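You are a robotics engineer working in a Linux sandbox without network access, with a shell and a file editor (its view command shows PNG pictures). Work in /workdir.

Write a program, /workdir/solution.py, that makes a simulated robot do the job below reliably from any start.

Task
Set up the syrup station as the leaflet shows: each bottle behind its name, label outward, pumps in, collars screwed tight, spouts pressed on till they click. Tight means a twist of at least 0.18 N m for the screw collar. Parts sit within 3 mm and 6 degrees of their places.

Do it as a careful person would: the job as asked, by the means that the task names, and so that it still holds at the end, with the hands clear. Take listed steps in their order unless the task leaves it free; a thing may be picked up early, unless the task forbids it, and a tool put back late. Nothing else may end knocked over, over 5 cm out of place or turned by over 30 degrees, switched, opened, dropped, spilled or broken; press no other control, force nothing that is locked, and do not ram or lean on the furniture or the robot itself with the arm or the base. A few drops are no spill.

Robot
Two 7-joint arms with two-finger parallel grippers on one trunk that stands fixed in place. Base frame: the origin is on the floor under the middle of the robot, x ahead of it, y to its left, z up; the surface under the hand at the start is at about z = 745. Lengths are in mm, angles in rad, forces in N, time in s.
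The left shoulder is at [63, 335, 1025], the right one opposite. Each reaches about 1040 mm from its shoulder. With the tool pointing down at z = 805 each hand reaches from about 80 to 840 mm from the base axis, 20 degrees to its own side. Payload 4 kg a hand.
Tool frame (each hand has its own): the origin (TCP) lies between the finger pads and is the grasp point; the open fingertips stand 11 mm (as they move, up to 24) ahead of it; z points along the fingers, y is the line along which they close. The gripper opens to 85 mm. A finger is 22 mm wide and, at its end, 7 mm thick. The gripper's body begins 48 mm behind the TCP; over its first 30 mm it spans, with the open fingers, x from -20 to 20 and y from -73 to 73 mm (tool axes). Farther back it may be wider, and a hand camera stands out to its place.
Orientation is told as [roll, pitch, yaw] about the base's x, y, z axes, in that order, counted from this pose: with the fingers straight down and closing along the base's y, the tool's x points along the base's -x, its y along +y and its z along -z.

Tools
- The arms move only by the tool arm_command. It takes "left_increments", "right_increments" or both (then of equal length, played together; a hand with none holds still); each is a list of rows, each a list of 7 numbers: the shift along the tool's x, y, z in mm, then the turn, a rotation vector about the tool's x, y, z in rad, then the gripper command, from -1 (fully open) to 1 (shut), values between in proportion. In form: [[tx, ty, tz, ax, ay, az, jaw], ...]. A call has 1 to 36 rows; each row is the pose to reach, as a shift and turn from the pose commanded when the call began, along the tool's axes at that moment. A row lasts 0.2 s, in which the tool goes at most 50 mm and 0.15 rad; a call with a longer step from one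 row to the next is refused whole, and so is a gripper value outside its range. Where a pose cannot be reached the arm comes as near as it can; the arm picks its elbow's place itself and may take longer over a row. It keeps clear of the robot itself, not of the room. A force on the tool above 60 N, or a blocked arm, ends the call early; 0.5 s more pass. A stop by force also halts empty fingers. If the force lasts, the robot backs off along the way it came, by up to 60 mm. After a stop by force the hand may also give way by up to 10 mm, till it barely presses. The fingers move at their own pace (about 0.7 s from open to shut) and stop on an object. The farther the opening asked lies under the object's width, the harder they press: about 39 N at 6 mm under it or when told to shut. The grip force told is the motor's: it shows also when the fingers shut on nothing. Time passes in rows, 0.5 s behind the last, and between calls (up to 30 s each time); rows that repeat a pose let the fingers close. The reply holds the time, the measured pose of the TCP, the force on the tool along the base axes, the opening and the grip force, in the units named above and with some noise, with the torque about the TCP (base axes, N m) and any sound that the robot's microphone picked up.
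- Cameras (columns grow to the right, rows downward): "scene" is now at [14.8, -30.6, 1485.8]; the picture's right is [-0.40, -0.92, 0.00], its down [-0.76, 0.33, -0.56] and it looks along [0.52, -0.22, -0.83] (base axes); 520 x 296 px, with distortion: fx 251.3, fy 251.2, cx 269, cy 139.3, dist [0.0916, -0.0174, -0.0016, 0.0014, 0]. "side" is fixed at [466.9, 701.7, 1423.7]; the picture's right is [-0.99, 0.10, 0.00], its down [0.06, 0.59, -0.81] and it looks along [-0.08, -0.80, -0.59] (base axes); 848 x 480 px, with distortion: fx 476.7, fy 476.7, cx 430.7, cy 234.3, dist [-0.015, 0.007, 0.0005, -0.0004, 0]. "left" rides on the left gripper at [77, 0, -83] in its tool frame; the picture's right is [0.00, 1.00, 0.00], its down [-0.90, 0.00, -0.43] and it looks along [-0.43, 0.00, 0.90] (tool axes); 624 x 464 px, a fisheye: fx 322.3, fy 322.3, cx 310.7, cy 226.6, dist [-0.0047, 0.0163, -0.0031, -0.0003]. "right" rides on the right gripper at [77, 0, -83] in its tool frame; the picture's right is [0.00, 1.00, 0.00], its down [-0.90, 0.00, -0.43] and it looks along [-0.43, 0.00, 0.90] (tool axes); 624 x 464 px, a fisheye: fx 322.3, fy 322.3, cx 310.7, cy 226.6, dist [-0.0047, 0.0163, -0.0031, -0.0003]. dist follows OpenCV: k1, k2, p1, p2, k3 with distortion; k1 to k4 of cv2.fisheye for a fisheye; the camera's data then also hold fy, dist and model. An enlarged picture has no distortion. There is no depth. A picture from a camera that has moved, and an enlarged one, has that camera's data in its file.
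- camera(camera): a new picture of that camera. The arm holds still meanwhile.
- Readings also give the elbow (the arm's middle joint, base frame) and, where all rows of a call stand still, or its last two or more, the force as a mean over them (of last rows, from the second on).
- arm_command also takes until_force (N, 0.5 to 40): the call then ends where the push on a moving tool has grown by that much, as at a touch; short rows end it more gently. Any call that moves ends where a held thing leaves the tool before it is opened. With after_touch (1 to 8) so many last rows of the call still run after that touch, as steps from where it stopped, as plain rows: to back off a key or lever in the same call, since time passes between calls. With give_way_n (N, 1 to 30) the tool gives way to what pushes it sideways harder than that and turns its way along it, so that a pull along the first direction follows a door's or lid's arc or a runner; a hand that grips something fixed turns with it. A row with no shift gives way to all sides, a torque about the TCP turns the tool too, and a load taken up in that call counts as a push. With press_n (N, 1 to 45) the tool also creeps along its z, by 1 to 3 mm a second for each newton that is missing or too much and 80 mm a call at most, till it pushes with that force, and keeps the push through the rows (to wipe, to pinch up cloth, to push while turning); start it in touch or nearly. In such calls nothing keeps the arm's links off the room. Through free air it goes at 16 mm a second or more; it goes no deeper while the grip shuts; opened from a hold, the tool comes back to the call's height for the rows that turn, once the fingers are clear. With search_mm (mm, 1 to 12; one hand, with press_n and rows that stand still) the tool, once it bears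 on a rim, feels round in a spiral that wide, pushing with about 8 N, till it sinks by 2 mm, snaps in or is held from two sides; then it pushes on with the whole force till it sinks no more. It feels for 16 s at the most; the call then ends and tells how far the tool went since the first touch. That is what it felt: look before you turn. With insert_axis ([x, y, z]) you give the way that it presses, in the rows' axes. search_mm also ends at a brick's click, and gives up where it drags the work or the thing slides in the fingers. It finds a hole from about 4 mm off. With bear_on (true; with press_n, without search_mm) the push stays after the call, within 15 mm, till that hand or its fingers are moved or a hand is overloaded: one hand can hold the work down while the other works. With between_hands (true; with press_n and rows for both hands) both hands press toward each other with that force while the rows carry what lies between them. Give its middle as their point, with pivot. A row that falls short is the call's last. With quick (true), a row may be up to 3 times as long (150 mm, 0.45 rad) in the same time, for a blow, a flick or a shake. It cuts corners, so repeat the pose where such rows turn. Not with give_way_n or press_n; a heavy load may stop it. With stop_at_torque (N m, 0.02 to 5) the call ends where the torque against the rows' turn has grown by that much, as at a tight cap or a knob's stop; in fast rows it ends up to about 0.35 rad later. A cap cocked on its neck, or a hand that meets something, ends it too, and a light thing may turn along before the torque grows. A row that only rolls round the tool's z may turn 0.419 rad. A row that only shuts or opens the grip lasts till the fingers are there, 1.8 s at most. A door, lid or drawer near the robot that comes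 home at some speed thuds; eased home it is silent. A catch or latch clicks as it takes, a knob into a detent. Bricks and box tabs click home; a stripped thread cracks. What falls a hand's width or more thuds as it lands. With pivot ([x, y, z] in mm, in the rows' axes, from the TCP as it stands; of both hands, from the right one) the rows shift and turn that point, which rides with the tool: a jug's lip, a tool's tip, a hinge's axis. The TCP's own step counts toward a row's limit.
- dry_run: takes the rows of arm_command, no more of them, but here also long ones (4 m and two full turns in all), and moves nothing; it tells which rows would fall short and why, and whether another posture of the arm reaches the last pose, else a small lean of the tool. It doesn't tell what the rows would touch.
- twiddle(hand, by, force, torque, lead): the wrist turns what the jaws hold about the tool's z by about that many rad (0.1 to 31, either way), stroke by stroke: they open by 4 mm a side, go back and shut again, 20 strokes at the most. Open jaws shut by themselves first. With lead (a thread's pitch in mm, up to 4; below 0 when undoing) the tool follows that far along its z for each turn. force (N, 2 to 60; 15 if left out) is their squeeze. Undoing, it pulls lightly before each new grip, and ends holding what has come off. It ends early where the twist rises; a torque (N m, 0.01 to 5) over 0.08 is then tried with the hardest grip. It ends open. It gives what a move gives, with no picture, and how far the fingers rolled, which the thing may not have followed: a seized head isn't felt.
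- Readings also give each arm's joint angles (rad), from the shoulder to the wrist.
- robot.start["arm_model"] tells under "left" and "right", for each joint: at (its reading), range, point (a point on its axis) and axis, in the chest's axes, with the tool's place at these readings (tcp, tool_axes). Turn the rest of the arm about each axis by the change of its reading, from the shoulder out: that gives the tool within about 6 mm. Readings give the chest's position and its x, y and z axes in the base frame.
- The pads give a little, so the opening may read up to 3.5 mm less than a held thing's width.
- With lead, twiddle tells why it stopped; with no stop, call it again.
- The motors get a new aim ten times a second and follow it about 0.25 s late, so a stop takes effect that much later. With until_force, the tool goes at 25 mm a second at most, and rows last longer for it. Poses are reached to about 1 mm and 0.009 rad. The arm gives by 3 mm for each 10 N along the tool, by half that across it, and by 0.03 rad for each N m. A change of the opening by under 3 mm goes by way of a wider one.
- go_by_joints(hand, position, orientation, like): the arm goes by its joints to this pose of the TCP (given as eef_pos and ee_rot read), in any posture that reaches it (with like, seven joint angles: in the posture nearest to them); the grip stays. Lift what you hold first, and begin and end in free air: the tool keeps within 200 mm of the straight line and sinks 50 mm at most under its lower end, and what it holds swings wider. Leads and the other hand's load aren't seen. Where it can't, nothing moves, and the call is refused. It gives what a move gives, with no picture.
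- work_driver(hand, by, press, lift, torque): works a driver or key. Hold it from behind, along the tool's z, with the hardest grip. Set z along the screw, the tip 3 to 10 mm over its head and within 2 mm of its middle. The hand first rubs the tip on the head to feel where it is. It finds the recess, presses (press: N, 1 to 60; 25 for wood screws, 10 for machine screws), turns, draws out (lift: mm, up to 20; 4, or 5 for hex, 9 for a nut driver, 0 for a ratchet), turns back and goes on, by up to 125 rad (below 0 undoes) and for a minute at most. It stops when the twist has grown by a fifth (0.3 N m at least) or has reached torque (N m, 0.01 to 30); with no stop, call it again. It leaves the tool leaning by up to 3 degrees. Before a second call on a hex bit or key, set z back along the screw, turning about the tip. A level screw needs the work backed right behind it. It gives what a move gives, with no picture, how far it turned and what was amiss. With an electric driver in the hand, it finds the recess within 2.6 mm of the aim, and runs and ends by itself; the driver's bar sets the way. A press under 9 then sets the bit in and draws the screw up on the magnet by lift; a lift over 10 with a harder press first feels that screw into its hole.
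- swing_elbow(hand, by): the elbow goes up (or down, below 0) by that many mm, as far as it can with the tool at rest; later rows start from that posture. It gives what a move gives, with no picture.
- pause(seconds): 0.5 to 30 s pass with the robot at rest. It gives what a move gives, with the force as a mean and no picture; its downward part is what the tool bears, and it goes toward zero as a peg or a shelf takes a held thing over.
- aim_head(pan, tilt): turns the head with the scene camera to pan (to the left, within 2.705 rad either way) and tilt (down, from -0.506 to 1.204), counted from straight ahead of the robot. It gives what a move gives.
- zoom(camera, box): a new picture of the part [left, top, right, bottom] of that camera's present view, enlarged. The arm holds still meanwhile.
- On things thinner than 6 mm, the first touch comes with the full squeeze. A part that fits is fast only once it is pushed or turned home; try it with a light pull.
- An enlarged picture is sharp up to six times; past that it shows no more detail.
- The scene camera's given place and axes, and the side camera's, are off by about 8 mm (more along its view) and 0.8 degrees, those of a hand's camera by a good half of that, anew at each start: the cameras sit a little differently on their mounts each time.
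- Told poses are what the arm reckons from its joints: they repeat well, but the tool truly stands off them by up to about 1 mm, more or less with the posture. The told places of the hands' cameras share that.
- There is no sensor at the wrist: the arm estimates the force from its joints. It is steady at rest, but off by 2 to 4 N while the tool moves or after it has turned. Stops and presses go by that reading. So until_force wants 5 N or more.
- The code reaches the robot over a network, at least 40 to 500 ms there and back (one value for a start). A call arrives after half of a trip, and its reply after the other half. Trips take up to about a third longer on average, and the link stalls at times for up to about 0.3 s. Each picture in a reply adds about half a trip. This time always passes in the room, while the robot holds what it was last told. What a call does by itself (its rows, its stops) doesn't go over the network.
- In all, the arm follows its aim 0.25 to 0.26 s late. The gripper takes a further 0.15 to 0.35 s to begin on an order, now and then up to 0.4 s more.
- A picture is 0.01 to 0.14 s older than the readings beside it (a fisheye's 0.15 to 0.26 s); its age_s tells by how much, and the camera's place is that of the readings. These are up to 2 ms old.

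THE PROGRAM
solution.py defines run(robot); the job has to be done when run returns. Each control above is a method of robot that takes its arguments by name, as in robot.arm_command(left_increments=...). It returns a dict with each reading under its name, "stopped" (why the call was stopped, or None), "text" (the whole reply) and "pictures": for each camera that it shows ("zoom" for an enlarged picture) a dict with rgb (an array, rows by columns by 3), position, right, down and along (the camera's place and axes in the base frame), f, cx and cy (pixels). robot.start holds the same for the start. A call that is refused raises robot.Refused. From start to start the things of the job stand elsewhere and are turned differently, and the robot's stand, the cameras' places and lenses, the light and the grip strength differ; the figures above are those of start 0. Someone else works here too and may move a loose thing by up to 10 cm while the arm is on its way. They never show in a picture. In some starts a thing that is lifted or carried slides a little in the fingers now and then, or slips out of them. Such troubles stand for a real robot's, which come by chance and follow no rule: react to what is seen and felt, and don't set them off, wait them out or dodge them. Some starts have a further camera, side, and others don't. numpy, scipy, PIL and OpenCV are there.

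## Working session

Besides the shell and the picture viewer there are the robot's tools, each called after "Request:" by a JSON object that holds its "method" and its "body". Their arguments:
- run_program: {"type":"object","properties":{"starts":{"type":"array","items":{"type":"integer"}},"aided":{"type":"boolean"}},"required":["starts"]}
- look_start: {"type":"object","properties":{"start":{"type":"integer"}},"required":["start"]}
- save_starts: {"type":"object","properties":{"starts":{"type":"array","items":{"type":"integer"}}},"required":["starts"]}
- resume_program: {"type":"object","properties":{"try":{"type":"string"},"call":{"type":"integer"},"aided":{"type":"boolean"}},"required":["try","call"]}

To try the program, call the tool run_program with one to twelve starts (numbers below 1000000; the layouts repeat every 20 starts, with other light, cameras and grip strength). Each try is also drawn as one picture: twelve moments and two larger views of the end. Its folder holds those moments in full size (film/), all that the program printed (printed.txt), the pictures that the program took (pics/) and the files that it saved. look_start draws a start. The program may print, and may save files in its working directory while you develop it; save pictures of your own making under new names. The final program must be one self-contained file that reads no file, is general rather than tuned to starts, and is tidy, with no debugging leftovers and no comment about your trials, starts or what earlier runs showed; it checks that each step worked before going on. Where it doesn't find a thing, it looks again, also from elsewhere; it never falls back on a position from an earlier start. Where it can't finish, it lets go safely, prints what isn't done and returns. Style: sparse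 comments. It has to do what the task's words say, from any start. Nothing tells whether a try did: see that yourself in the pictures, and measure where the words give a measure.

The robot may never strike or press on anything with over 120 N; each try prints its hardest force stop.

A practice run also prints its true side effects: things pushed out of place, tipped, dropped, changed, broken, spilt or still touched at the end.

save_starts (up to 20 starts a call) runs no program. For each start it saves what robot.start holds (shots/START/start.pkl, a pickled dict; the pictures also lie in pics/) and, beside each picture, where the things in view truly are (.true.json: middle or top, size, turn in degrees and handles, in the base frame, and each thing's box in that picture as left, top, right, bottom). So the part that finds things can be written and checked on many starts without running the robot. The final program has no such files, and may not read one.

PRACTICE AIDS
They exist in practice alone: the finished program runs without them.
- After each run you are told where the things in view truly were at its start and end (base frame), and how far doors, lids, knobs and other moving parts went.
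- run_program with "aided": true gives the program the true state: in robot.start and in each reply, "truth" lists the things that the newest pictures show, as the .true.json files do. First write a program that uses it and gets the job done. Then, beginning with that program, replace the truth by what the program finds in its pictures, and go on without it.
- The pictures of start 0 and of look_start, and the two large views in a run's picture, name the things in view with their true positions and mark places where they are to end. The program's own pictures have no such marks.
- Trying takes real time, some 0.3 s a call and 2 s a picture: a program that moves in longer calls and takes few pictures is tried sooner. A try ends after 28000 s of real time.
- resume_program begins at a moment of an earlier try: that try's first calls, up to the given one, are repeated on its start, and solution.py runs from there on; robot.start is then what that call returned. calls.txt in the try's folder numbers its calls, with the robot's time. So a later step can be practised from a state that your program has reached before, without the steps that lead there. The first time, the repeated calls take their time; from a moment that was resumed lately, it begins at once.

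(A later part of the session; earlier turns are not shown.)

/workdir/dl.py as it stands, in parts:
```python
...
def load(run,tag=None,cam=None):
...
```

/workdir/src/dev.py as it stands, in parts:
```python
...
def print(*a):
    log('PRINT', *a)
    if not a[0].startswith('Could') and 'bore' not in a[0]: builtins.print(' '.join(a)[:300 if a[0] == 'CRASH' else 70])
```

Request:
{"method": "run_program", "body": {"starts": [127,128,129,130,131,132,133,134,135,136], "aided": true}}

```text
start 127: the program ran to its end; ended at 758 s after 431 calls; force stops 0; side effects: none; picture: runs/027_start127/film.png
truly, at the start (base frame, mm): caramel syrup bottle middle [458.0, 145.0, 822.0], turned 34.0 degrees; syrup pump middle [575.0, -320.0, 845.0], turned -90.0 degrees; mint syrup bottle middle [560.0, 80.0, 822.0], turned -102.0 degrees; syrup pump middle [575.0, -375.0, 845.0], turned -90.0 degrees; raspberry syrup bottle middle [415.0, 65.0, 822.0], turned -85.0 degrees; syrup pump middle [575.0, -430.0, 845.0], turned -90.0 degrees; screw collar middle [480.0, -295.0, 766.0], turned -90.0 degrees; pump spout middle [395.0, -295.0, 768.0], turned -90.0 degrees; screw collar middle [480.0, -363.0, 766.0], turned -90.0 degrees; pump spout middle [408.0, -369.0, 768.0], turned 35.0 degrees; screw collar middle [480.0, -431.0, 766.0], turned -90.0 degrees; pump spout middle [395.0, -431.0, 768.0], turned -90.0 degrees; syrup caddy middle [525.0, -125.0, 775.0], turned -90.0 degrees; teal parts board middle [485.0, -125.0, 814.0], turned -90.0 degrees
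truly, at the end (base frame, mm): caramel syrup bottle middle [525.0, -45.0, 830.0], turned -92.0 degrees; syrup pump middle [525.0, -45.0, 857.0], turned -103.0 degrees; mint syrup bottle middle [525.0, -126.0, 830.0], turned -90.0 degrees; syrup pump middle [525.0, -125.0, 857.0], turned -90.0 degrees; raspberry syrup bottle middle [525.0, -206.0, 830.0], turned -90.0 degrees; syrup pump middle [525.0, -206.0, 857.0], turned -91.0 degrees; screw collar middle [525.0, -45.0, 891.0], turned -75.0 degrees; pump spout middle [510.0, -45.0, 938.0], turned -91.0 degrees; screw collar middle [525.0, -126.0, 891.0], turned 3.0 degrees; pump spout middle [509.0, -125.0, 938.0], turned -92.0 degrees; screw collar middle [525.0, -206.0, 891.0], turned -70.0 degrees; pump spout middle [509.0, -205.0, 938.0], turned -91.0 degrees
The syrup station is set up.

start 128: the program ran to its end; ended at 792 s after 404 calls; force stops 0; side effects: none; picture: runs/027_start128/film.png
truly, at the start (base frame, mm): caramel syrup bottle middle [522.0, 369.0, 822.0], turned -131.0 degrees; syrup pump middle [625.0, -120.0, 845.0], turned -90.0 degrees; mint syrup bottle middle [596.0, 282.0, 822.0], turned 98.0 degrees; syrup pump middle [625.0, -175.0, 845.0], turned -90.0 degrees; raspberry syrup bottle middle [465.0, 265.0, 822.0], turned -85.0 degrees; syrup pump middle [625.0, -230.0, 845.0], turned -90.0 degrees; screw collar middle [517.0, -100.0, 766.0], turned 154.0 degrees; pump spout middle [445.0, -95.0, 768.0], turned -90.0 degrees; screw collar middle [530.0, -163.0, 766.0], turned -90.0 degrees; pump spout middle [445.0, -163.0, 768.0], turned -90.0 degrees; screw collar middle [525.0, -249.0, 766.0], turned 96.0 degrees; pump spout middle [445.0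, -231.0, 768.0], turned -90.0 degrees; syrup caddy middle [575.0, 75.0, 775.0], turned -90.0 degrees; teal parts board middle [535.0, 75.0, 814.0], turned -90.0 degrees; syrup station leaflet middle [835.0, 227.0, 878.0], turned -95.0 degrees
truly, at the end (base frame, mm): caramel syrup bottle middle [575.0, 155.0, 830.0], turned -92.0 degrees; syrup pump middle [576.0, 154.0, 857.0], turned -83.0 degrees; mint syrup bottle middle [575.0, 75.0, 830.0], turned -92.0 degrees; syrup pump middle [576.0, 75.0, 857.0], turned -91.0 degrees; raspberry syrup bottle middle [575.0, -5.0, 830.0], turned -92.0 degrees; syrup pump middle [575.0, -5.0, 857.0], turned -87.0 degrees; screw collar middle [575.0, 155.0, 891.0], turned 138.0 degrees; pump spout middle [561.0, 155.0, 938.0], turned -90.0 degrees; screw collar middle [575.0, 75.0, 891.0], turned -112.0 degrees; pump spout middle [560.0, 75.0, 938.0], turned -90.0 degrees; screw collar middle [575.0, -5.0, 891.0], turned 103.0 degrees; pump spout middle [560.0, -5.0, 938.0], turned -90.0 degrees
The syrup station is set up.

start 129: the program ran to its end; ended at 953 s after 416 calls; force stops 0; side effects: none; picture: runs/027_start129/film.png
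truly, at the start (base frame, mm): caramel syrup bottle middle [415.0, 210.0, 822.0], turned -82.0 degrees; syrup pump middle [525.0, -270.0, 845.0], turned -90.0 degrees; mint syrup bottle middle [510.0, 130.0, 822.0], turned -102.0 degrees; syrup pump middle [525.0, -325.0, 845.0], turned -90.0 degrees; raspberry syrup bottle middle [365.0, 115.0, 822.0], turned -85.0 degrees; syrup pump middle [525.0, -380.0, 845.0], turned -90.0 degrees; screw collar middle [430.0, -245.0, 766.0], turned -90.0 degrees; pump spout middle [350.0, -256.0, 768.0], turned 85.0 degrees; screw collar middle [430.0, -313.0, 766.0], turned -90.0 degrees; pump spout middle [345.0, -313.0, 768.0], turned -90.0 degrees; screw collar middle [430.0, -381.0, 766.0], turned -90.0 degrees; pump spout middle [344.0, -385.0, 768.0], turned -168.0 degrees; syrup caddy middle [475.0, -75.0, 775.0], turned -90.0 degrees; teal parts board middle [435.0, -75.0, 814.0], turned -90.0 degrees; syrup station leaflet middle [735.0, 155.0, 878.0], turned -99.0 degrees
truly, at the end (base frame, mm): caramel syrup bottle middle [475.0, 5.0, 830.0], turned -92.0 degrees; syrup pump middle [475.0, 4.0, 857.0], turned -82.0 degrees; mint syrup bottle middle [475.0, -75.0, 830.0], turned -92.0 degrees; syrup pump middle [475.0, -75.0, 857.0], turned -99.0 degrees; raspberry syrup bottle middle [475.0, -155.0, 830.0], turned -90.0 degrees; syrup pump middle [475.0, -155.0, 857.0], turned -84.0 degrees; screw collar middle [475.0, 5.0, 891.0], turned -3.0 degrees; pump spout middle [460.0, 4.0, 938.0], turned -89.0 degrees; screw collar middle [475.0, -75.0, 891.0], turned -62.0 degrees; pump spout middle [460.0, -75.0, 938.0], turned -89.0 degrees; screw collar middle [475.0, -155.0, 891.0], turned -116.0 degrees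; pump spout middle [459.0, -154.0, 938.0], turned -91.0 degrees
The syrup station is set up.

start 130: the program ran to its end; ended at 926 s after 415 calls; force stops 0; side effects: none; picture: runs/027_start130/film.png
truly, at the start (base frame, mm): caramel syrup bottle middle [465.0, 360.0, 822.0], turned -82.0 degrees; syrup pump middle [575.0, -120.0, 845.0], turned -90.0 degrees; mint syrup bottle middle [560.0, 280.0, 822.0], turned -102.0 degrees; syrup pump middle [575.0, -175.0, 845.0], turned -90.0 degrees; raspberry syrup bottle middle [415.0, 265.0, 822.0], turned -85.0 degrees; syrup pump middle [575.0, -230.0, 845.0], turned -90.0 degrees; screw collar middle [480.0, -95.0, 766.0], turned -90.0 degrees; pump spout middle [395.0, -95.0, 768.0], turned -90.0 degrees; screw collar middle [497.0, -176.0, 766.0], turned 104.0 degrees; pump spout middle [396.0, -162.0, 768.0], turned 121.0 degrees; screw collar middle [492.0, -241.0, 766.0], turned -128.0 degrees; pump spout middle [395.0, -231.0, 768.0], turned -90.0 degrees; syrup caddy middle [525.0, 75.0, 775.0], turned -90.0 degrees; teal parts board middle [485.0, 75.0, 814.0], turned -90.0 degrees
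truly, at the end (base frame, mm): caramel syrup bottle middle [526.0, 154.0, 830.0], turned -92.0 degrees; syrup pump middle [526.0, 154.0, 857.0], turned -90.0 degrees; mint syrup bottle middle [525.0, 74.0, 830.0], turned -92.0 degrees; syrup pump middle [526.0, 74.0, 857.0], turned -95.0 degrees; raspberry syrup bottle middle [525.0, -6.0, 830.0], turned -92.0 degrees; syrup pump middle [526.0, -6.0, 857.0], turned -99.0 degrees; screw collar middle [526.0, 154.0, 891.0], turned -74.0 degrees; pump spout middle [511.0, 154.0, 938.0], turned -91.0 degrees; screw collar middle [525.0, 74.0, 891.0], turned 75.0 degrees; pump spout middle [510.0, 74.0, 938.0], turned -89.0 degrees; screw collar middle [525.0, -6.0, 891.0], turned -113.0 degrees; pump spout middle [510.0, -6.0, 938.0], turned -89.0 degrees
The syrup station is set up.

start 131: the program ran to its end; ended at 752 s after 391 calls; force stops 0; side effects: none; picture: runs/027_start131/film.png
truly, at the start (base frame, mm): caramel syrup bottle middle [521.0, 140.0, 822.0], turned -32.0 degrees; syrup pump middle [625.0, -320.0, 845.0], turned -90.0 degrees; mint syrup bottle middle [610.0, 80.0, 822.0], turned -102.0 degrees; syrup pump middle [625.0, -375.0, 845.0], turned -90.0 degrees; raspberry syrup bottle middle [465.0, 65.0, 822.0], turned -85.0 degrees; syrup pump middle [625.0, -430.0, 845.0], turned -90.0 degrees; screw collar middle [530.0, -295.0, 766.0], turned -90.0 degrees; pump spout middle [445.0, -295.0, 768.0], turned -90.0 degrees; screw collar middle [530.0, -363.0, 766.0], turned -90.0 degrees; pump spout middle [445.0, -363.0, 768.0], turned -90.0 degrees; screw collar middle [530.0, -431.0, 766.0], turned -90.0 degrees; pump spout middle [445.0, -431.0, 768.0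], turned -90.0 degrees; syrup caddy middle [575.0, -125.0, 775.0], turned -90.0 degrees; teal parts board middle [535.0, -125.0, 814.0], turned -90.0 degrees; syrup station leaflet middle [870.0, 37.0, 878.0], turned -90.0 degrees
truly, at the end (base frame, mm): caramel syrup bottle middle [576.0, -45.0, 830.0], turned -92.0 degrees; syrup pump middle [576.0, -45.0, 857.0], turned -88.0 degrees; mint syrup bottle middle [576.0, -125.0, 830.0], turned -92.0 degrees; syrup pump middle [577.0, -125.0, 857.0], turned -89.0 degrees; raspberry syrup bottle middle [576.0, -205.0, 830.0], turned -92.0 degrees; syrup pump middle [576.0, -205.0, 857.0], turned -94.0 degrees; screw collar middle [576.0, -45.0, 891.0], turned -44.0 degrees; pump spout middle [561.0, -45.0, 938.0], turned -91.0 degrees; screw collar middle [576.0, -125.0, 891.0], turned -18.0 degrees; pump spout middle [561.0, -125.0, 938.0], turned -90.0 degrees; screw collar middle [576.0, -205.0, 891.0], turned -97.0 degrees; pump spout middle [561.0, -205.0, 938.0], turned -91.0 degrees
The syrup station is set up.

start 132: the program ran to its end; ended at 558 s after 250 calls; force stops 0; side effects: none; picture: runs/027_start132/film.png
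truly, at the start (base frame, mm): caramel syrup bottle middle [465.0, 310.0, 822.0], turned -82.0 degrees; syrup pump middle [575.0, -170.0, 845.0], turned -90.0 degrees; mint syrup bottle middle [577.0, 212.0, 822.0], turned 115.0 degrees; syrup pump middle [575.0, -225.0, 845.0], turned -90.0 degrees; raspberry syrup bottle middle [397.0, 212.0, 822.0], turned -59.0 degrees; syrup pump middle [575.0, -280.0, 845.0], turned -90.0 degrees; screw collar middle [480.0, -145.0, 766.0], turned -90.0 degrees; pump spout middle [395.0, -145.0, 768.0], turned -90.0 degrees; screw collar middle [480.0, -213.0, 766.0], turned -90.0 degrees; pump spout middle [395.0, -213.0, 768.0], turned -90.0 degrees; screw collar middle [480.0, -281.0, 766.0], turned -90.0 degrees; pump spout middle [395.0, -281.0, 768.0], turned -90.0 degrees; syrup caddy middle [525.0, 25.0, 775.0], turned -90.0 degrees; teal parts board middle [485.0, 25.0, 814.0], turned -90.0 degrees; syrup station leaflet middle [773.0, 172.0, 878.0], turned -89.0 degrees
truly, at the end (base frame, mm): caramel syrup bottle middle [525.0, 104.0, 830.0], turned -90.0 degrees; syrup pump middle [525.0, 104.0, 857.0], turned -93.0 degrees; mint syrup bottle middle [525.0, 25.0, 830.0], turned -90.0 degrees; syrup pump middle [525.0, 24.0, 857.0], turned -99.0 degrees; raspberry syrup bottle middle [525.0, -55.0, 830.0], turned -90.0 degrees; syrup pump middle [525.0, -56.0, 857.0], turned -92.0 degrees; screw collar middle [545.0, -177.0, 766.0], turned -86.0 degrees; pump spout middle [395.0, -145.0, 768.0], turned -90.0 degrees; screw collar middle [525.0, 104.0, 897.0], turned -30.0 degrees; pump spout middle [395.0, -213.0, 768.0], turned -90.0 degrees; screw collar middle [525.0, 25.0, 897.0], turned -97.0 degrees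; pump spout middle [395.0, -281.0, 768.0], turned -90.0 degrees
Not done: fit the collar of the raspberry bottle; tighten the collar o

start 133: the program ran to its end; ended at 797 s after 418 calls; force stops 0; side effects: none; picture: runs/027_start133/film.png
truly, at the start (base frame, mm): caramel syrup bottle middle [433.0, 188.0, 822.0], turned 84.0 degrees; syrup pump middle [525.0, -270.0, 845.0], turned -90.0 degrees; mint syrup bottle middle [510.0, 130.0, 822.0], turned -102.0 degrees; syrup pump middle [525.0, -325.0, 845.0], turned -90.0 degrees; raspberry syrup bottle middle [365.0, 115.0, 822.0], turned -85.0 degrees; syrup pump middle [525.0, -380.0, 845.0], turned -90.0 degrees; screw collar middle [422.0, -239.0, 766.0], turned -30.0 degrees; pump spout middle [345.0, -245.0, 768.0], turned -90.0 degrees; screw collar middle [430.0, -313.0, 766.0], turned -90.0 degrees; pump spout middle [345.0, -313.0, 768.0], turned -90.0 degrees; screw collar middle [430.0, -381.0, 766.0], turned -90.0 degrees; pump spout middle [368.0, -378.0, 768.0], turned 48.0 degrees; syrup caddy middle [475.0, -75.0, 775.0], turned -90.0 degrees; syrup station leaflet middle [777.0, 125.0, 878.0], turned -75.0 degrees; teal parts board middle [435.0, -75.0, 814.0], turned -90.0 degrees
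truly, at the end (base frame, mm): caramel syrup bottle middle [476.0, 5.0, 830.0], turned -92.0 degrees; syrup pump middle [476.0, 5.0, 857.0], turned -95.0 degrees; mint syrup bottle middle [475.0, -75.0, 830.0], turned -92.0 degrees; syrup pump middle [476.0, -75.0, 857.0], turned -89.0 degrees; raspberry syrup bottle middle [475.0, -155.0, 830.0], turned -91.0 degrees; syrup pump middle [476.0, -155.0, 857.0], turned -86.0 degrees; screw collar middle [476.0, 5.0, 891.0], turned -60.0 degrees; pump spout middle [461.0, 5.0, 938.0], turned -90.0 degrees; screw collar middle [475.0, -75.0, 891.0], turned -48.0 degrees; pump spout middle [461.0, -75.0, 938.0], turned -90.0 degrees; screw collar middle [475.0, -155.0, 891.0], turned -89.0 degrees; pump spout middle [460.0, -155.0, 938.0], turned -91.0 degrees
The syrup station is set up.

start 134: the program ran to its end; ended at 741 s after 406 calls; force stops 0; side effects: none; picture: runs/027_start134/film.png
truly, at the start (base frame, mm): caramel syrup bottle middle [465.0, 210.0, 822.0], turned -82.0 degrees; syrup pump middle [575.0, -270.0, 845.0], turned -90.0 degrees; mint syrup bottle middle [560.0, 130.0, 822.0], turned -102.0 degrees; syrup pump middle [575.0, -325.0, 845.0], turned -90.0 degrees; raspberry syrup bottle middle [415.0, 115.0, 822.0], turned -85.0 degrees; syrup pump middle [575.0, -380.0, 845.0], turned -90.0 degrees; screw collar middle [480.0, -245.0, 766.0], turned -90.0 degrees; pump spout middle [395.0, -245.0, 768.0], turned -90.0 degrees; screw collar middle [480.0, -313.0, 766.0], turned -90.0 degrees; pump spout middle [395.0, -313.0, 768.0], turned -90.0 degrees; screw collar middle [480.0, -381.0, 766.0], turned -90.0 degrees; pump spout middle [395.0, -381.0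, 768.0], turned -90.0 degrees; syrup caddy middle [525.0, -75.0, 775.0], turned -90.0 degrees; teal parts board middle [485.0, -75.0, 814.0], turned -90.0 degrees
truly, at the end (base frame, mm): caramel syrup bottle middle [526.0, 5.0, 830.0], turned -92.0 degrees; syrup pump middle [526.0, 5.0, 857.0], turned -102.0 degrees; mint syrup bottle middle [525.0, -75.0, 830.0], turned -92.0 degrees; syrup pump middle [526.0, -75.0, 857.0], turned -90.0 degrees; raspberry syrup bottle middle [526.0, -154.0, 830.0], turned -90.0 degrees; syrup pump middle [526.0, -154.0, 857.0], turned -96.0 degrees; screw collar middle [526.0, 5.0, 891.0], turned 35.0 degrees; pump spout middle [511.0, 5.0, 938.0], turned -91.0 degrees; screw collar middle [525.0, -75.0, 891.0], turned -142.0 degrees; pump spout middle [510.0, -75.0, 938.0], turned -91.0 degrees; screw collar middle [526.0, -154.0, 891.0], turned -55.0 degrees; pump spout middle [510.0, -154.0, 938.0], turned -91.0 degrees
The syrup station is set up.

start 135: the program ran to its end; ended at 744 s after 420 calls; force stops 0; side effects: none; picture: runs/027_start135/film.png
truly, at the start (base frame, mm): caramel syrup bottle middle [365.0, 360.0, 822.0], turned -82.0 degrees; syrup pump middle [475.0, -120.0, 845.0], turned -90.0 degrees; mint syrup bottle middle [460.0, 280.0, 822.0], turned -102.0 degrees; syrup pump middle [475.0, -175.0, 845.0], turned -90.0 degrees; raspberry syrup bottle middle [315.0, 265.0, 822.0], turned -85.0 degrees; syrup pump middle [475.0, -230.0, 845.0], turned -90.0 degrees; screw collar middle [380.0, -95.0, 766.0], turned -90.0 degrees; pump spout middle [295.0, -95.0, 768.0], turned -90.0 degrees; screw collar middle [380.0, -163.0, 766.0], turned -90.0 degrees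; pump spout middle [295.0, -163.0, 768.0], turned -90.0 degrees; screw collar middle [368.0, -249.0, 766.0], turned -64.0 degrees; pump spout middle [295.0, -231.0, 768.0], turned -90.0 degrees; syrup caddy middle [425.0, 75.0, 775.0], turned -90.0 degrees; teal parts board middle [385.0, 75.0, 814.0], turned -90.0 degrees; syrup station leaflet middle [691.0, 258.0, 878.0], turned -91.0 degrees
truly, at the end (base frame, mm): caramel syrup bottle middle [425.0, 155.0, 830.0], turned -92.0 degrees; syrup pump middle [426.0, 155.0, 857.0], turned -90.0 degrees; mint syrup bottle middle [425.0, 75.0, 830.0], turned -92.0 degrees; syrup pump middle [425.0, 75.0, 857.0], turned -105.0 degrees; raspberry syrup bottle middle [425.0, -5.0, 830.0], turned -92.0 degrees; syrup pump middle [425.0, -5.0, 857.0], turned -93.0 degrees; screw collar middle [425.0, 155.0, 891.0], turned -112.0 degrees; pump spout middle [410.0, 156.0, 938.0], turned -91.0 degrees; screw collar middle [425.0, 75.0, 891.0], turned -148.0 degrees; pump spout middle [410.0, 75.0, 938.0], turned -91.0 degrees; screw collar middle [425.0, -5.0, 891.0], turned -99.0 degrees; pump spout middle [410.0, -6.0, 938.0], turned -89.0 degrees
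The syrup station is set up.

start 136: the program ran to its end; ended at 825 s after 470 calls; force stops 0; side effects: none; picture: runs/027_start136/film.png
truly, at the start (base frame, mm): caramel syrup bottle middle [567.0, 376.0, 822.0], turned 41.0 degrees; syrup pump middle [675.0, -120.0, 845.0], turned -90.0 degrees; mint syrup bottle middle [660.0, 280.0, 822.0], turned -102.0 degrees; syrup pump middle [675.0, -175.0, 845.0], turned -90.0 degrees; raspberry syrup bottle middle [515.0, 265.0, 822.0], turned -85.0 degrees; syrup pump middle [675.0, -230.0, 845.0], turned -90.0 degrees; screw collar middle [580.0, -95.0, 766.0], turned -90.0 degrees; pump spout middle [518.0, -86.0, 768.0], turned -52.0 degrees; screw collar middle [580.0, -163.0, 766.0], turned -90.0 degrees; pump spout middle [495.0, -163.0, 768.0], turned -90.0 degrees; screw collar middle [565.0, -240.0, 766.0], turned 158.0 degrees; pump spout middle [495.0, -231.0, 768.0], turned -90.0 degrees; syrup caddy middle [625.0, 75.0, 775.0], turned -90.0 degrees; teal parts board middle [585.0, 75.0, 814.0], turned -90.0 degrees
truly, at the end (base frame, mm): caramel syrup bottle middle [625.0, 155.0, 830.0], turned -92.0 degrees; syrup pump middle [626.0, 154.0, 857.0], turned -104.0 degrees; mint syrup bottle middle [625.0, 75.0, 830.0], turned -92.0 degrees; syrup pump middle [625.0, 75.0, 857.0], turned -92.0 degrees; raspberry syrup bottle middle [625.0, -5.0, 830.0], turned -92.0 degrees; syrup pump middle [624.0, -5.0, 857.0], turned -39.0 degrees; screw collar middle [625.0, 155.0, 891.0], turned -26.0 degrees; pump spout middle [610.0, 155.0, 938.0], turned -91.0 degrees; screw collar middle [625.0, 75.0, 891.0], turned -114.0 degrees; pump spout middle [610.0, 75.0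, 938.0], turned -90.0 degrees; screw collar middle [625.0, -5.0, 891.0], turned 88.0 degrees; pump spout middle [609.0, -5.0, 938.0], turned -90.0 degrees
The syrup station is set up.
```

```bash
cd /workdir; ./mg 027; tail -42 runs/027_start132/log.txt | sed -E 's/ +/ /g' | cut -c1-150
```

```text
127 grip 42 near 0.52 0.68 0.90 0.68 held 0.72 0.67 0.84 0.76 over [20, 33, 23] Nm 0.39 0.57 0.65 strokes 17 ins [9, 9] F 12 wall 320
      Could not fit the raspberry bottle: a bottle has been moved.
128 grip 43 near 0.53 0.69 0.90 0.70 held 0.73 0.70 0.86 0.72 over [21, 21, 20] Nm 0.41 0.41 0.37 strokes 16 ins [9] F 12 wall 257
129 grip 32 near 0.61 0.70 0.90 0.69 held 0.74 0.70 0.90 0.77 over [20, 26, 21] Nm 0.45 0.34 0.36 strokes 18 ins [] F 6 wall 294 left the tool:1
      Could not fit the spout of the raspberry bottle: the spout slipped out.
130 grip 46 near 0.55 0.70 0.90 0.67 held 0.75 0.63 0.82 0.73 over [21, 21, 20] Nm 0.48 0.55 0.52 strokes 15 ins [9] F 9 wall 275
131 grip 28 near 0.65 0.71 0.90 0.76 held 0.71 0.69 0.91 0.80 over [21, 21, 22] Nm 0.39 0.33 0.39 strokes 18 ins [] F 11 wall 325
132 grip 42 near 0.65 0.75 0.90 9.00 held 0.70 0.68 0.90 9.00 over [] Nm strokes 0 ins [] F 13 wall 315
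      Could not fit the collar of the caramel bottle: the fingers did not close on the collar.
      Could not fit the collar of the raspberry bottle: it cannot be reached.
      Could not fit the collar of the raspberry bottle: it cannot be reached.
      Could not fit the collar of the raspberry bottle: it cannot be reached.
      Not done: fit the collar of the raspberry bottle; tighten the collar of the raspberry bottle; tighten the collar of the mint bottl
133 grip 42 near 0.62 0.70 0.89 0.69 held 0.70 0.69 0.82 0.75 over [21, 22, 23] Nm 0.39 0.47 0.67 strokes 16 ins [9] F 11 wall 255
      Could not fit the collar of the caramel bottle: the fingers did not close on the collar.
134 grip 34 near 0.60 0.71 0.90 0.65 held 0.52 0.72 0.90 0.74 over [19, 20, 20] Nm 0.40 0.36 0.25 strokes 17 ins [16] F 12 wall 298
135 grip 40 near 0.63 0.71 0.88 0.68 held 0.75 0.66 0.86 0.77 over [20, 26, 20] Nm 0.53 0.39 0.51 strokes 19 ins [] F 7 wall 207
136 grip 44 near 0.46 0.47 0.90 0.66 held 0.64 0.66 0.85 0.73 over [21, 20, 21] Nm 0.51 0.30 0.48 strokes 15 ins [9, 13] F 11 wall 245
      Could not check the labels: the caramel bottle does not face the front.
#249-249 t529 plan (coll[394. 102. 778.] ((0 [524.3 -54.9 888.1]/0))) -> (l [14. 0. 17.2]/100 36 [ -0. 80. 131.5]/0) cpu 0.3
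#249-249 t529 plan (coll[396. 97. 778.] ((0 [524.3 -54.9 888.1]/0))) -> (l [14.2 0. 19.9]/110 36 [ -0. 80. 131.5]/0) cpu 0.3
#249-249 t529 plan (coll[399. 94. 778.] ((0 [524.3 -54.9 888.1]/0))) -> (l [13.4 0. 22.5]/120 36 [ -0. 80. 131.5]/0) cpu 0.3
#249-249 t529 plan (coll[404. 93. 778.] ((0 [524.3 -54.9 888.1]/0))) -> (l [13.4 0. 22.5]/120 36 [ -0. 80. 131.5]/0) cpu 0.3
#249-249 t529 plan (coll[408. 94. 778.] ((0 [524.3 -54.9 888.1]/0))) -> (l [13.4 0. 22.5]/120 36 [ -0. 80. 131.5]/0) cpu 0.3
#249-249 t529 plan (coll[412. 97. 778.] ((0 [524.3 -54.9 888.1]/0))) -> (r [13.4 0. 22.5]/120 36 [ -0. 80. 131.5]/0) cpu 0.2
#249-249 t529 plan (coll[413. 102. 778.] ((0 [524.3 -54.9 888.1]/0))) -> (r [11.9 0. 24.8]/130 36 [ -0. 80. 131.5]/0) cpu 0.3
#249-249 t529 plan (coll[412. 107. 778.] ((0 [524.3 -54.9 888.1]/0))) -> (l [-9.8 0. 26.4]/140 36 [ -0. 80. 131.5]/0) cpu 0.3
#249-249 t529 plan (coll[408. 110. 778.] ((0 [524.3 -54.9 888.1]/0))) -> (l [-11.9 0. 24.8]/130 36 [ -0. 80. 131.5]/0) cpu 0.3
#249-249 t529 plan (coll[404. 111. 778.] ((0 [524.3 -54.9 888.1]/0))) -> (r [-13.4 0. 22.5]/120 36 [ -0. 80. 131.5]/0) cpu 0.3
#249-249 t529 plan (coll[399. 110. 778.] ((0 [524.3 -54.9 888.1]/0))) -> (r [13.4 0. 22.5]/120 36 [ -0. 80. 131.5]/0) cpu 0.3
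#249-249 t529 plan (coll[396. 107. 778.] ((0 [524.3 -54.9 888.1]/0))) -> (l [14.2 0. 19.9]/110 36 [ -0. 80. 131.5]/0) cpu 0.4
#249-249 t529 plan (coll[394. -38. 778.] ((0 [524.3 -54.9 888.1]/0))) -> (l [14. 0. 17.2]/100 36 [ -0. 80. 131.5]/0) cpu 0.3
#249-249 t529 plan (coll[395. -43. 778.] ((0 [524.3 -54.9 888.1]/0))) -> (l [14.2 0. 19.9]/110 36 [ -0. 80. 131.5]/0) cpu 0.3
#249-249 t529 plan (coll[399. -46. 778.] ((0 [524.3 -54.9 888.1]/0))) -> (l [14.2 0. 19.9]/110 36 [ -0. 80. 131.5]/0) cpu 0.3
#249-249 t529 plan (coll[403. -47. 778.] ((0 [524.3 -54.9 888.1]/0))) -> (r [-11.9 0. 24.8]/130 36 [ -0. 80. 131.5]/0) cpu 0.2
#249-249 t529 plan (coll[408. -46. 778.] ((0 [524.3 -54.9 888.1]/0))) -> (r [11.9 0. 24.8]/130 36 [ -0. 80. 131.5]/0) cpu 0.2
#249-249 t529 plan (coll[411. -43. 778.] ((0 [524.3 -54.9 888.1]/0))) -> (r [-11.9 0. 24.8]/130 36 [ -0. 80. 131.5]/0) cpu 0.2
#249-249 t529 plan (coll[413. -38. 778.] ((0 [524.3 -54.9 888.1]/0))) -> (r [13.4 0. 22.5]/120 36 [ -0. 80. 131.5]/0) cpu 0.2
#249-249 t529 plan (coll[411. -33. 778.] ((0 [524.3 -54.9 888.1]/0))) -> (l [-11.9 0. 24.8]/130 36 [ -0. 80. 131.5]/0) cpu 0.2
#249-249 t529 plan (coll[408. -30. 778.] ((0 [524.3 -54.9 888.1]/0))) -> (l [14.2 0. 19.9]/110 36 [ -0. 80. 131.5]/0) cpu 0.6
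#249-249 t529 plan (coll[403. -29. 778.] ((0 [524.3 -54.9 888.1]/0))) -> (r [-11.9 0. 24.8]/130 36 [ -0. 80. 131.5]/0) cpu 0.2
#249-249 t529 plan (coll[399. -30. 778.] ((0 [524.3 -54.9 888.1]/0))) -> (r [-11.9 -0. 24.8]/130 36 [ -0. 80. 131.5]/0) cpu 0.2
#249-249 t529 plan (coll[395. -33. 778.] ((0 [524.3 -54.9 888.1]/0))) -> (l [14.2 0. 19.9]/110 36 [ -0. 80. 131.5]/0) cpu 0.4
#249-249 t529 plan (coll[ 474. -178. 778.] ((0 [524.3 -54.9 888.1]/0))) cpu 0.2
#249-249 t529 plan (coll[ 475. -183. 778.] ((0 [524.3 -54.9 888.1]/0))) -> (l [14. -0. 17.2]/100 36 [ -0. 80. 131.5]/0) cpu 0.5
#249-249 t529 plan (coll[ 478. -186. 778.] ((0 [524.3 -54.9 888.1]/0))) -> (l [14. -0. 17.2]/100 36 [ -0. 80. 131.5]/0) cpu 0.3
#249-249 t529 plan (coll[ 483. -188. 778.] ((0 [524.3 -54.9 888.1]/0))) -> (l [13.4 -0. 22.5]/120 36 [ -0. 80. 131.5]/0) cpu 0.3
#249-249 t529 plan (coll[ 488. -186. 778.] ((0 [524.3 -54.9 888.1]/0))) -> (r [13.4 0. 22.5]/120 36 [ -0. 80. 131.5]/0) cpu 0.3
#249-249 t529 plan (coll[ 491. -183. 778.] ((0 [524.3 -54.9 888.1]/0))) -> (r [-11.9 0. 24.8]/130 36 [ -0. 80. 131.5]/0) cpu 0.2
#249-249 t529 plan (coll[ 492. -178. 778.] ((0 [524.3 -54.9 888.1]/0))) -> (l [14.2 0. 19.9]/110 36 [ -0. 80. 131.5]/0) cpu 0.6
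#249-249 t529 plan (coll[ 491. -174. 778.] ((0 [524.3 -54.9 888.1]/0))) -> (l [14.2 0. 19.9]/110 36 [ -0. 80. 131.5]/0) cpu 0.8
#249-249 t529 plan (coll[ 488. -170. 778.] ((0 [524.3 -54.9 888.1]/0))) -> (r [-11.9 -0. 24.8]/130 36 [ -0. 80. 131.5]/0) cpu 0.2
#249-249 t529 plan (coll[ 483. -169. 778.] ((0 [524.3 -54.9 888.1]/0))) -> (r [-11.9 -0. 24.8]/130 36 [ -0. 80. 131.5]/0) cpu 0.2
#249-249 t529 plan (coll[ 478. -170. 778.] ((0 [524.3 -54.9 888.1]/0))) -> (r [-14. -0. 17.2]/100 36 [ -0. 80. 131.5]/0) cpu 0.8
#249-249 t529 plan (coll[ 475. -174. 778.] ((0 [524.3 -54.9 888.1]/0))) cpu 0.2
#249-249 t529 plan (coll[ 544. -176. 757.] ((0.00 [404.4 301.9 759.6]/0) (0.00 [404.3 302. 759.6]/0) (0.00 [404.3 302.1 759.6]/0) (0.00 [404.2 302.1 7
#249-249 t529 relay (coll[ 544. -176. 757.] [524.3 -54.9 888.1]/0) -> False cpu 23.3
#245-249 t529 install (((coll 2))) SETBACK it cannot be reached
PRINT Could not fit the collar of the raspberry bottle: it cannot be reached.
PRINT Not done: fit the collar of the raspberry bottle; tighten the collar of the raspberry bottle; tighten the collar of the mint bottle; tighten the
END t 557.7 calls 250 cpu 110.703652218 MB 267
```

View /workdir/runs/027_start132/film.png

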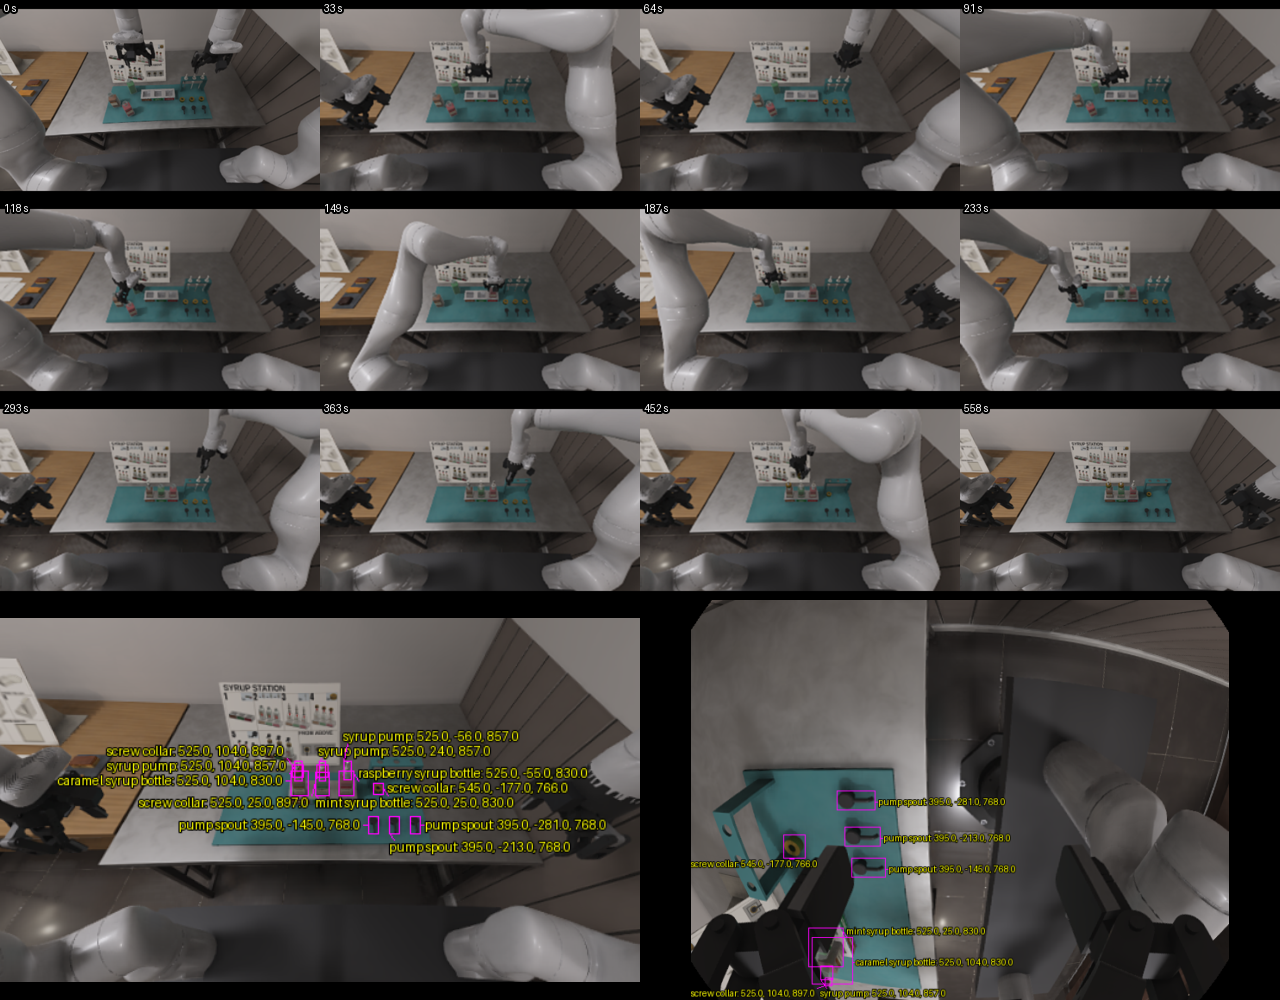

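```bash
cd /workdir; cat t8.py; ls runs/027_start132/rec/*.st; grep -v " plan " runs/027_start132/log.txt | sed -n '/#18[0-9]/,$p' | sed -E 's/ +/ /g' | cut -c1-150 | head -40; grep -n "def hand_solids" -A32 src/a_geo.py
```

```text
from t2 import *
import json
class FakeArm(Arm):
    def __init__(s,side):
        s.side=side; s.outward=1 if side=='left' else -1; s.shoulder=np.array([63,335.*s.outward,1025]); s.aim=tool_pose([300,390*s.outward,1065],1.6); s.opening=85; s.caddy=None
def world(s):
    T={}
    for f in glob.glob(f'shots/{s}/pics/*.true.json'):
        for t in json.load(open(f))['things']: T[t['name'],tuple(t['centre'])]=t
    T=list(T.values()); c=[t for t in T if 'caddy' in t['name']][0]['centre']
    cad=shift(c[0],c[1],757)@turn(z=PI); J=Job.__new__(Job); J.arms=[FakeArm('left'),FakeArm('right')]; J.arm=J.arms[0]; J.arms[1].other,J.arms[0].other=J.arms; J.arms[0].caddy=J.arms[1].caddy=cad; J.tried_grips=[]
    J.scene=sc=Scene(cad@shift(40),np.array([300.,700]),cad); sc.rack_holes=[(-50,y) for y in(195,250,305)]
    for k in KINDS:
        for t in T:
            if (k.name[:4] in t['name'] if k is not PUMP else t['name']=='syrup pump'): sc.things.append(Thing(k,truepose(t)))
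    return J
if __name__=='__main__':
  for s in map(int,sys.argv[1:]):
    J=world(s); sc=J.scene; out=[]
    for k,p in [(RASPBERRY,2),(MINT,1),(CARAMEL,0)]+[(k,p) for k in(PUMP,COLLAR,SPOUT) for p in range(3)]:
        if not sc.loose(k): continue
        th=min(sc.loose(k),key=lambda t:apart(t.pose,sc.caddy)); t=time.time(); pl=J.plan(th,[(0,sc.seat(k,p))])
        if pl is None: out.append(k.name[:4]+' NONE %.0fs'%(time.time()-t))
        else:
            a,h,w,g=pl; J.arm=a; legs=J.way(a,th.pose@inverse(h),shift(z=k.plunge)@sc.caddy@g,th,h,w)
            out.append('%s %s %.0f° L%d %.0fs'%(k.name[0],a.side[0],180-np.degrees(tilt_of(th.pose@inverse(h))),len(legs),time.time()-t))
        th.pose=sc.seat(k,p); th.pocket=p
    print(s,' | '.join(out))
runs/027_start132/rec/state_030.st
runs/027_start132/rec/state_048.st
runs/027_start132/rec/state_075.st
runs/027_start132/rec/state_105.st
runs/027_start132/rec/state_128.st
runs/027_start132/rec/state_147.st
runs/027_start132/rec/state_167.st
runs/027_start132/rec/state_186.st
runs/027_start132/rec/state_220.st
runs/027_start132/rec/state_240.st
 held#180 pump 0.72 [ 0.3 0.4 27.5] d [-0.2 -0.4 -0. ] [ 0. -0.9 -0. ] err [-0.9 0.8 -0.4] yaw 0.0 tilt 0
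#172-180 t346 carry ([ 524.3 -54.9 1028.6]/0) cpu 1.2
 near#181 rasp 0.80 moved [-0.3 -0.2 0. ] err [-0.7 -0.2 -0.4] yaw -0.5 tilt 0
#180-185 t359 insert ([524.3 -54.9 894.6]/0 2) cpu 0.2
 near#186 pump 0.81 moved [-0.1 0.1 0. ] err [-0.8 1. -0.4] yaw 0.0 tilt 0
#167-186 t359 install (((pump 2))) cpu 2.1
#186-186 t359 hunt ((coll)) cpu 0.0
 near#191 coll 0.92 moved [ 0.3 -0.8 0. ] err [-0.5 0.6 -0.4] yaw 0.0 tilt 0
#186-195 t377 take (coll[ 480. -144. 757.] r [ 0. 0. 24.8]/180 36) SETBACK the fingers did not close on the collar
#186-195 t377 install (((coll 0) (coll 1) (coll 2))) SETBACK the fingers did not close on the collar
PRINT Could not fit the collar of the caramel bottle: the fingers did not close on the collar.
 found#199 coll [ 544.2 -177.5 756.6]/0 err [-0.8 -0.5 -0.4] yaw 0.0 tilt 0
#195-199 t385 hunt ((coll)) cpu 0.3
 near#204 coll 0.92 moved [ 0.5 -0.2 0. ] err [-0.5 0.6 -0.4] yaw -0.0 tilt 0
#199-206 t403 take (coll[ 480. -212. 757.] r [ 0. 0. 24.8]/180 36) cpu 0.3
 held#208 coll 0.91 [-0.7 1.1 23.7] d [-0.1 1.2 -0.6] [ 0. -0.2 -0. ] err [-0.4 1. 0.4] yaw 0.0 tilt 0
 held#210 coll 0.91 [-0.5 1. 23.3] d [ 0.2 -0.2 -0.4] [ 0. 0. -0.] err [-0.9 0.6 0.6] yaw 0.0 tilt 0
 held#212 coll 0.91 [-1.1 0.4 23.8] d [-0.6 -0.5 0.5] [-0. -0.1 0. ] err [-0.5 0.3 -0.2] yaw -0.0 tilt 0
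 held#214 coll 0.91 [-1.2 0.4 23.3] d [-0.1 -0.1 -0.4] [-0. -0. 0.] err [-1. 0.5 -0.3] yaw -0.0 tilt 0
#206-214 t415 carry ([524.7 105.1 970.1]/0) cpu 1.4
 near#215 pump 0.82 moved [-0.5 0. 0. ] err [-0.4 -0. -0.4] yaw -0.0 tilt 0
#214-219 t426 insert ([524.7 105.1 888.1]/0 0) cpu 0.1
 near#220 coll 0.90 moved [-0.1 -0.3 0. ] err [-0.5 0.7 0.1] yaw -0.0 tilt 0
#195-220 t426 install (((coll 0) (coll 1) (coll 2))) cpu 4.5
#220-220 t426 hunt ((coll)) cpu 0.0
 near#224 coll 0.92 moved [0. 0.1 0. ] err [-0.9 0.4 -0.4] yaw -0.0 tilt 0
#220-226 t440 take (coll[ 479. -281. 757.] r [ 0. 0. 24.8]/180 36) cpu 0.3
 held#228 coll 0.92 [ 0.1 0.1 23.9] d [ 0. 0. -0.7] [ 0. -0.2 -0. ] err [-1.2 0.3 0.4] yaw -0.0 tilt 0
 held#230 coll 0.92 [ 0.3 -0.2 24. ] d [ 0.2 -0.3 0.2] [-0. 0. -0.] err [-0.8 0.3 -0.5] yaw -0.0 tilt 0
 held#232 coll 0.92 [-0.2 0.5 24. ] d [-0.6 0.7 -0. ] [-0. 0.1 0. ] err [-1.5 0.3 -0.2] yaw -0.0 tilt 0
 held#234 coll 0.90 [-0.4 0.4 24. ] d [-0.1 -0.1 0. ] [ 0. -0.1 0. ] err [-0.6 0.1 0.4] yaw -0.0 tilt 0
#226-234 t452 carry ([524.5 25.1 970.1]/0) cpu 1.1
 near#235 pump 0.75 moved [-0.4 -0.1 0. ] err [-0.7 0.7 -0.4] yaw -0.0 tilt 0
#234-239 t463 insert ([524.5 25.1 888.1]/0 1) cpu 0.1
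 near#240 coll 0.90 moved [0.7 0.4 0. ] err [-1. 0. 0.1] yaw -0.0 tilt 0
#220-240 t463 install (((coll 1) (coll 2))) cpu 2.8
#240-240 t463 hunt ((coll)) cpu 0.0
#240-240 t463 relay (coll[ 544. -177. 757.] [524.3 -54.9 888.1]/0) -> False cpu 24.1
#240-240 t463 install (((coll 2))) SETBACK it cannot be reached
PRINT Could not fit the collar of the raspberry bottle: it cannot be reached.
178:def hand_solids(gap):
179-    h, tip = gap / 2, finger_reach(gap)
180-    knuckle = 64 + 0.11 * gap
181-    sections = [(11, [(h, tip), (h + 7.5, tip), (h, tip - 38), (h + 7.5, tip - 38)]),
182-                (8, [(h + 7, tip - 8), (h + 13, tip - 18), (h + 15, tip - 40), (h + 7, tip - 40)]),
183-                (14, [(h + 2, tip - 38), (h + 27, tip - 38), (h + 31, tip - 48), (knuckle, -60),
184-                      (knuckle, -80), (20, -80)]),
185-                (20, [(h + 1, tip - 40), (h + 14, tip - 40), (22, -70), (6, -66)])]
186-    solids = [Solid([(x, side * y, z) for x in (-half, half) for y, z in outline])
187-              for half, outline in sections for side in (-1, 1)]
188-    return solids + [box((-21, 21), (-36, 36), (-80, -48)), box((-58, -20), (-18, 18), (-105, -55)),
189-                     lathe((40, -72), (47, -130), (47, -260), count=12),
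190-                     box((30, 82), (-60, 60), (-172, -128))]
191-
192-
193-@lru_cache
194-def hand_skin(gap, spacing):
195-    camera, wrist = box((62, 104), (-18, 18), (-118, -76)), lathe((60, -260), (60, -365), count=12)
196-    solids = hand_solids(gap)
197-    return np.vstack([skin_of(solids[:4], spacing / 2), skin_of(solids[4:] + [camera], spacing),
198-                      skin_of([wrist], 3 * spacing)])
```

```bash
cd /workdir; nproc; python - <<'E'
import pickle
d=pickle.load(open('shots/0/start.pkl','rb'))['arm_model']['right']
print(d['range']); print(d['at'])
E
sed -n 1,100p src/a_geo.py; grep -h -E "found#[0-9]+ (coll|spou)" runs/02*/log.txt runs/01[5-9]*/log.txt 2>/dev/null | awk '{n=$1; sub("found#","",n); if (n+0>150) print}' | sed -E 's/ +/ /g' | cut -c1-60 | wc -l
```

```text
2
[[-3.05433, 3.05433], [-2.19911, 2.19911], [-3.05433, 3.05433], [0.03491, 2.53073], [-3.05433, 3.05433], [-2.04204, 2.04204], [-3.05433, 3.05433]]
[0.11048, 0.15516, 0.67021, 1.50151, -0.09704, 1.51739, -2.58431]
"""Sets up the syrup station: bottles into the caddy, then pumps, collars and spouts."""
import copy
import heapq
import itertools
from collections import Counter
from contextlib import suppress
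from dataclasses import dataclass
from functools import cached_property, lru_cache, partial

import cv2
import numpy as np
from scipy import ndimage
from scipy.optimize import least_squares
from scipy.spatial import ConvexHull
from scipy.spatial.transform import Rotation

cv2.setNumThreads(1)
PI = np.pi
UP = np.array([0.0, 0.0, 1.0])
DOWNWARD = np.diag([-1.0, 1.0, -1.0])
TABLE_GUESS = 745.0


class Setback(Exception):
    """A step did not work."""
    weight = 1


class Impasse(Setback):
    """A step did not work, and trying it again is unlikely to help."""
    weight = 4


# Poses are 4 x 4 matrices, in mm.

def norm(v):
    return np.linalg.norm(v, axis=-1)


def unit(v):
    return v / np.maximum(norm(v), 1e-9)[..., None]


def wrap(angle):
    return (angle + PI) % (2 * PI) - PI


def heading(v):
    return np.arctan2(v[1], v[0])


def pose_of(position, rotation):
    pose = np.eye(4)
    pose[:3, :3], pose[:3, 3] = rotation, position
    return pose


def shift(x=0.0, y=0.0, z=0.0):
    return pose_of([x, y, z], np.eye(3))


def turn(x=0.0, y=0.0, z=0.0):
    return pose_of(0, cv2.Rodrigues(np.array([x, y, z], float))[0])


def inverse(pose):
    return pose_of(-pose[:3, :3].T @ pose[:3, 3], pose[:3, :3].T)


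def apply(pose, points):
    return np.asarray(points, float) @ pose[:3, :3].T + pose[:3, 3]


def nudge(step):
    return shift(*step[:3]) @ turn(*step[3:])


def step_of(pose):
    return np.r_[pose[:3, 3], Rotation.from_matrix(pose[:3, :3]).as_rotvec()]


def tilt_of(pose):
    return np.arccos(np.clip(pose[2, 2], -1, 1))


def apart(a, b):
    return norm(a[:3, 3] - b[:3, 3])


def tool_pose(position, yaw, lean=(0.0, 0.0)):
    return shift(*position) @ turn(*lean) @ turn(z=yaw) @ pose_of(0, DOWNWARD)


def yaw_and_lean(tool):
    back = -tool[:3, 2]
    lean = unit(np.cross(UP, back))[:2] * np.arccos(np.clip(back[2], -1, 1))
    return heading(-(turn(*-lean) @ tool)[:3, 0]), lean


def grid(step, *halves):
48
```

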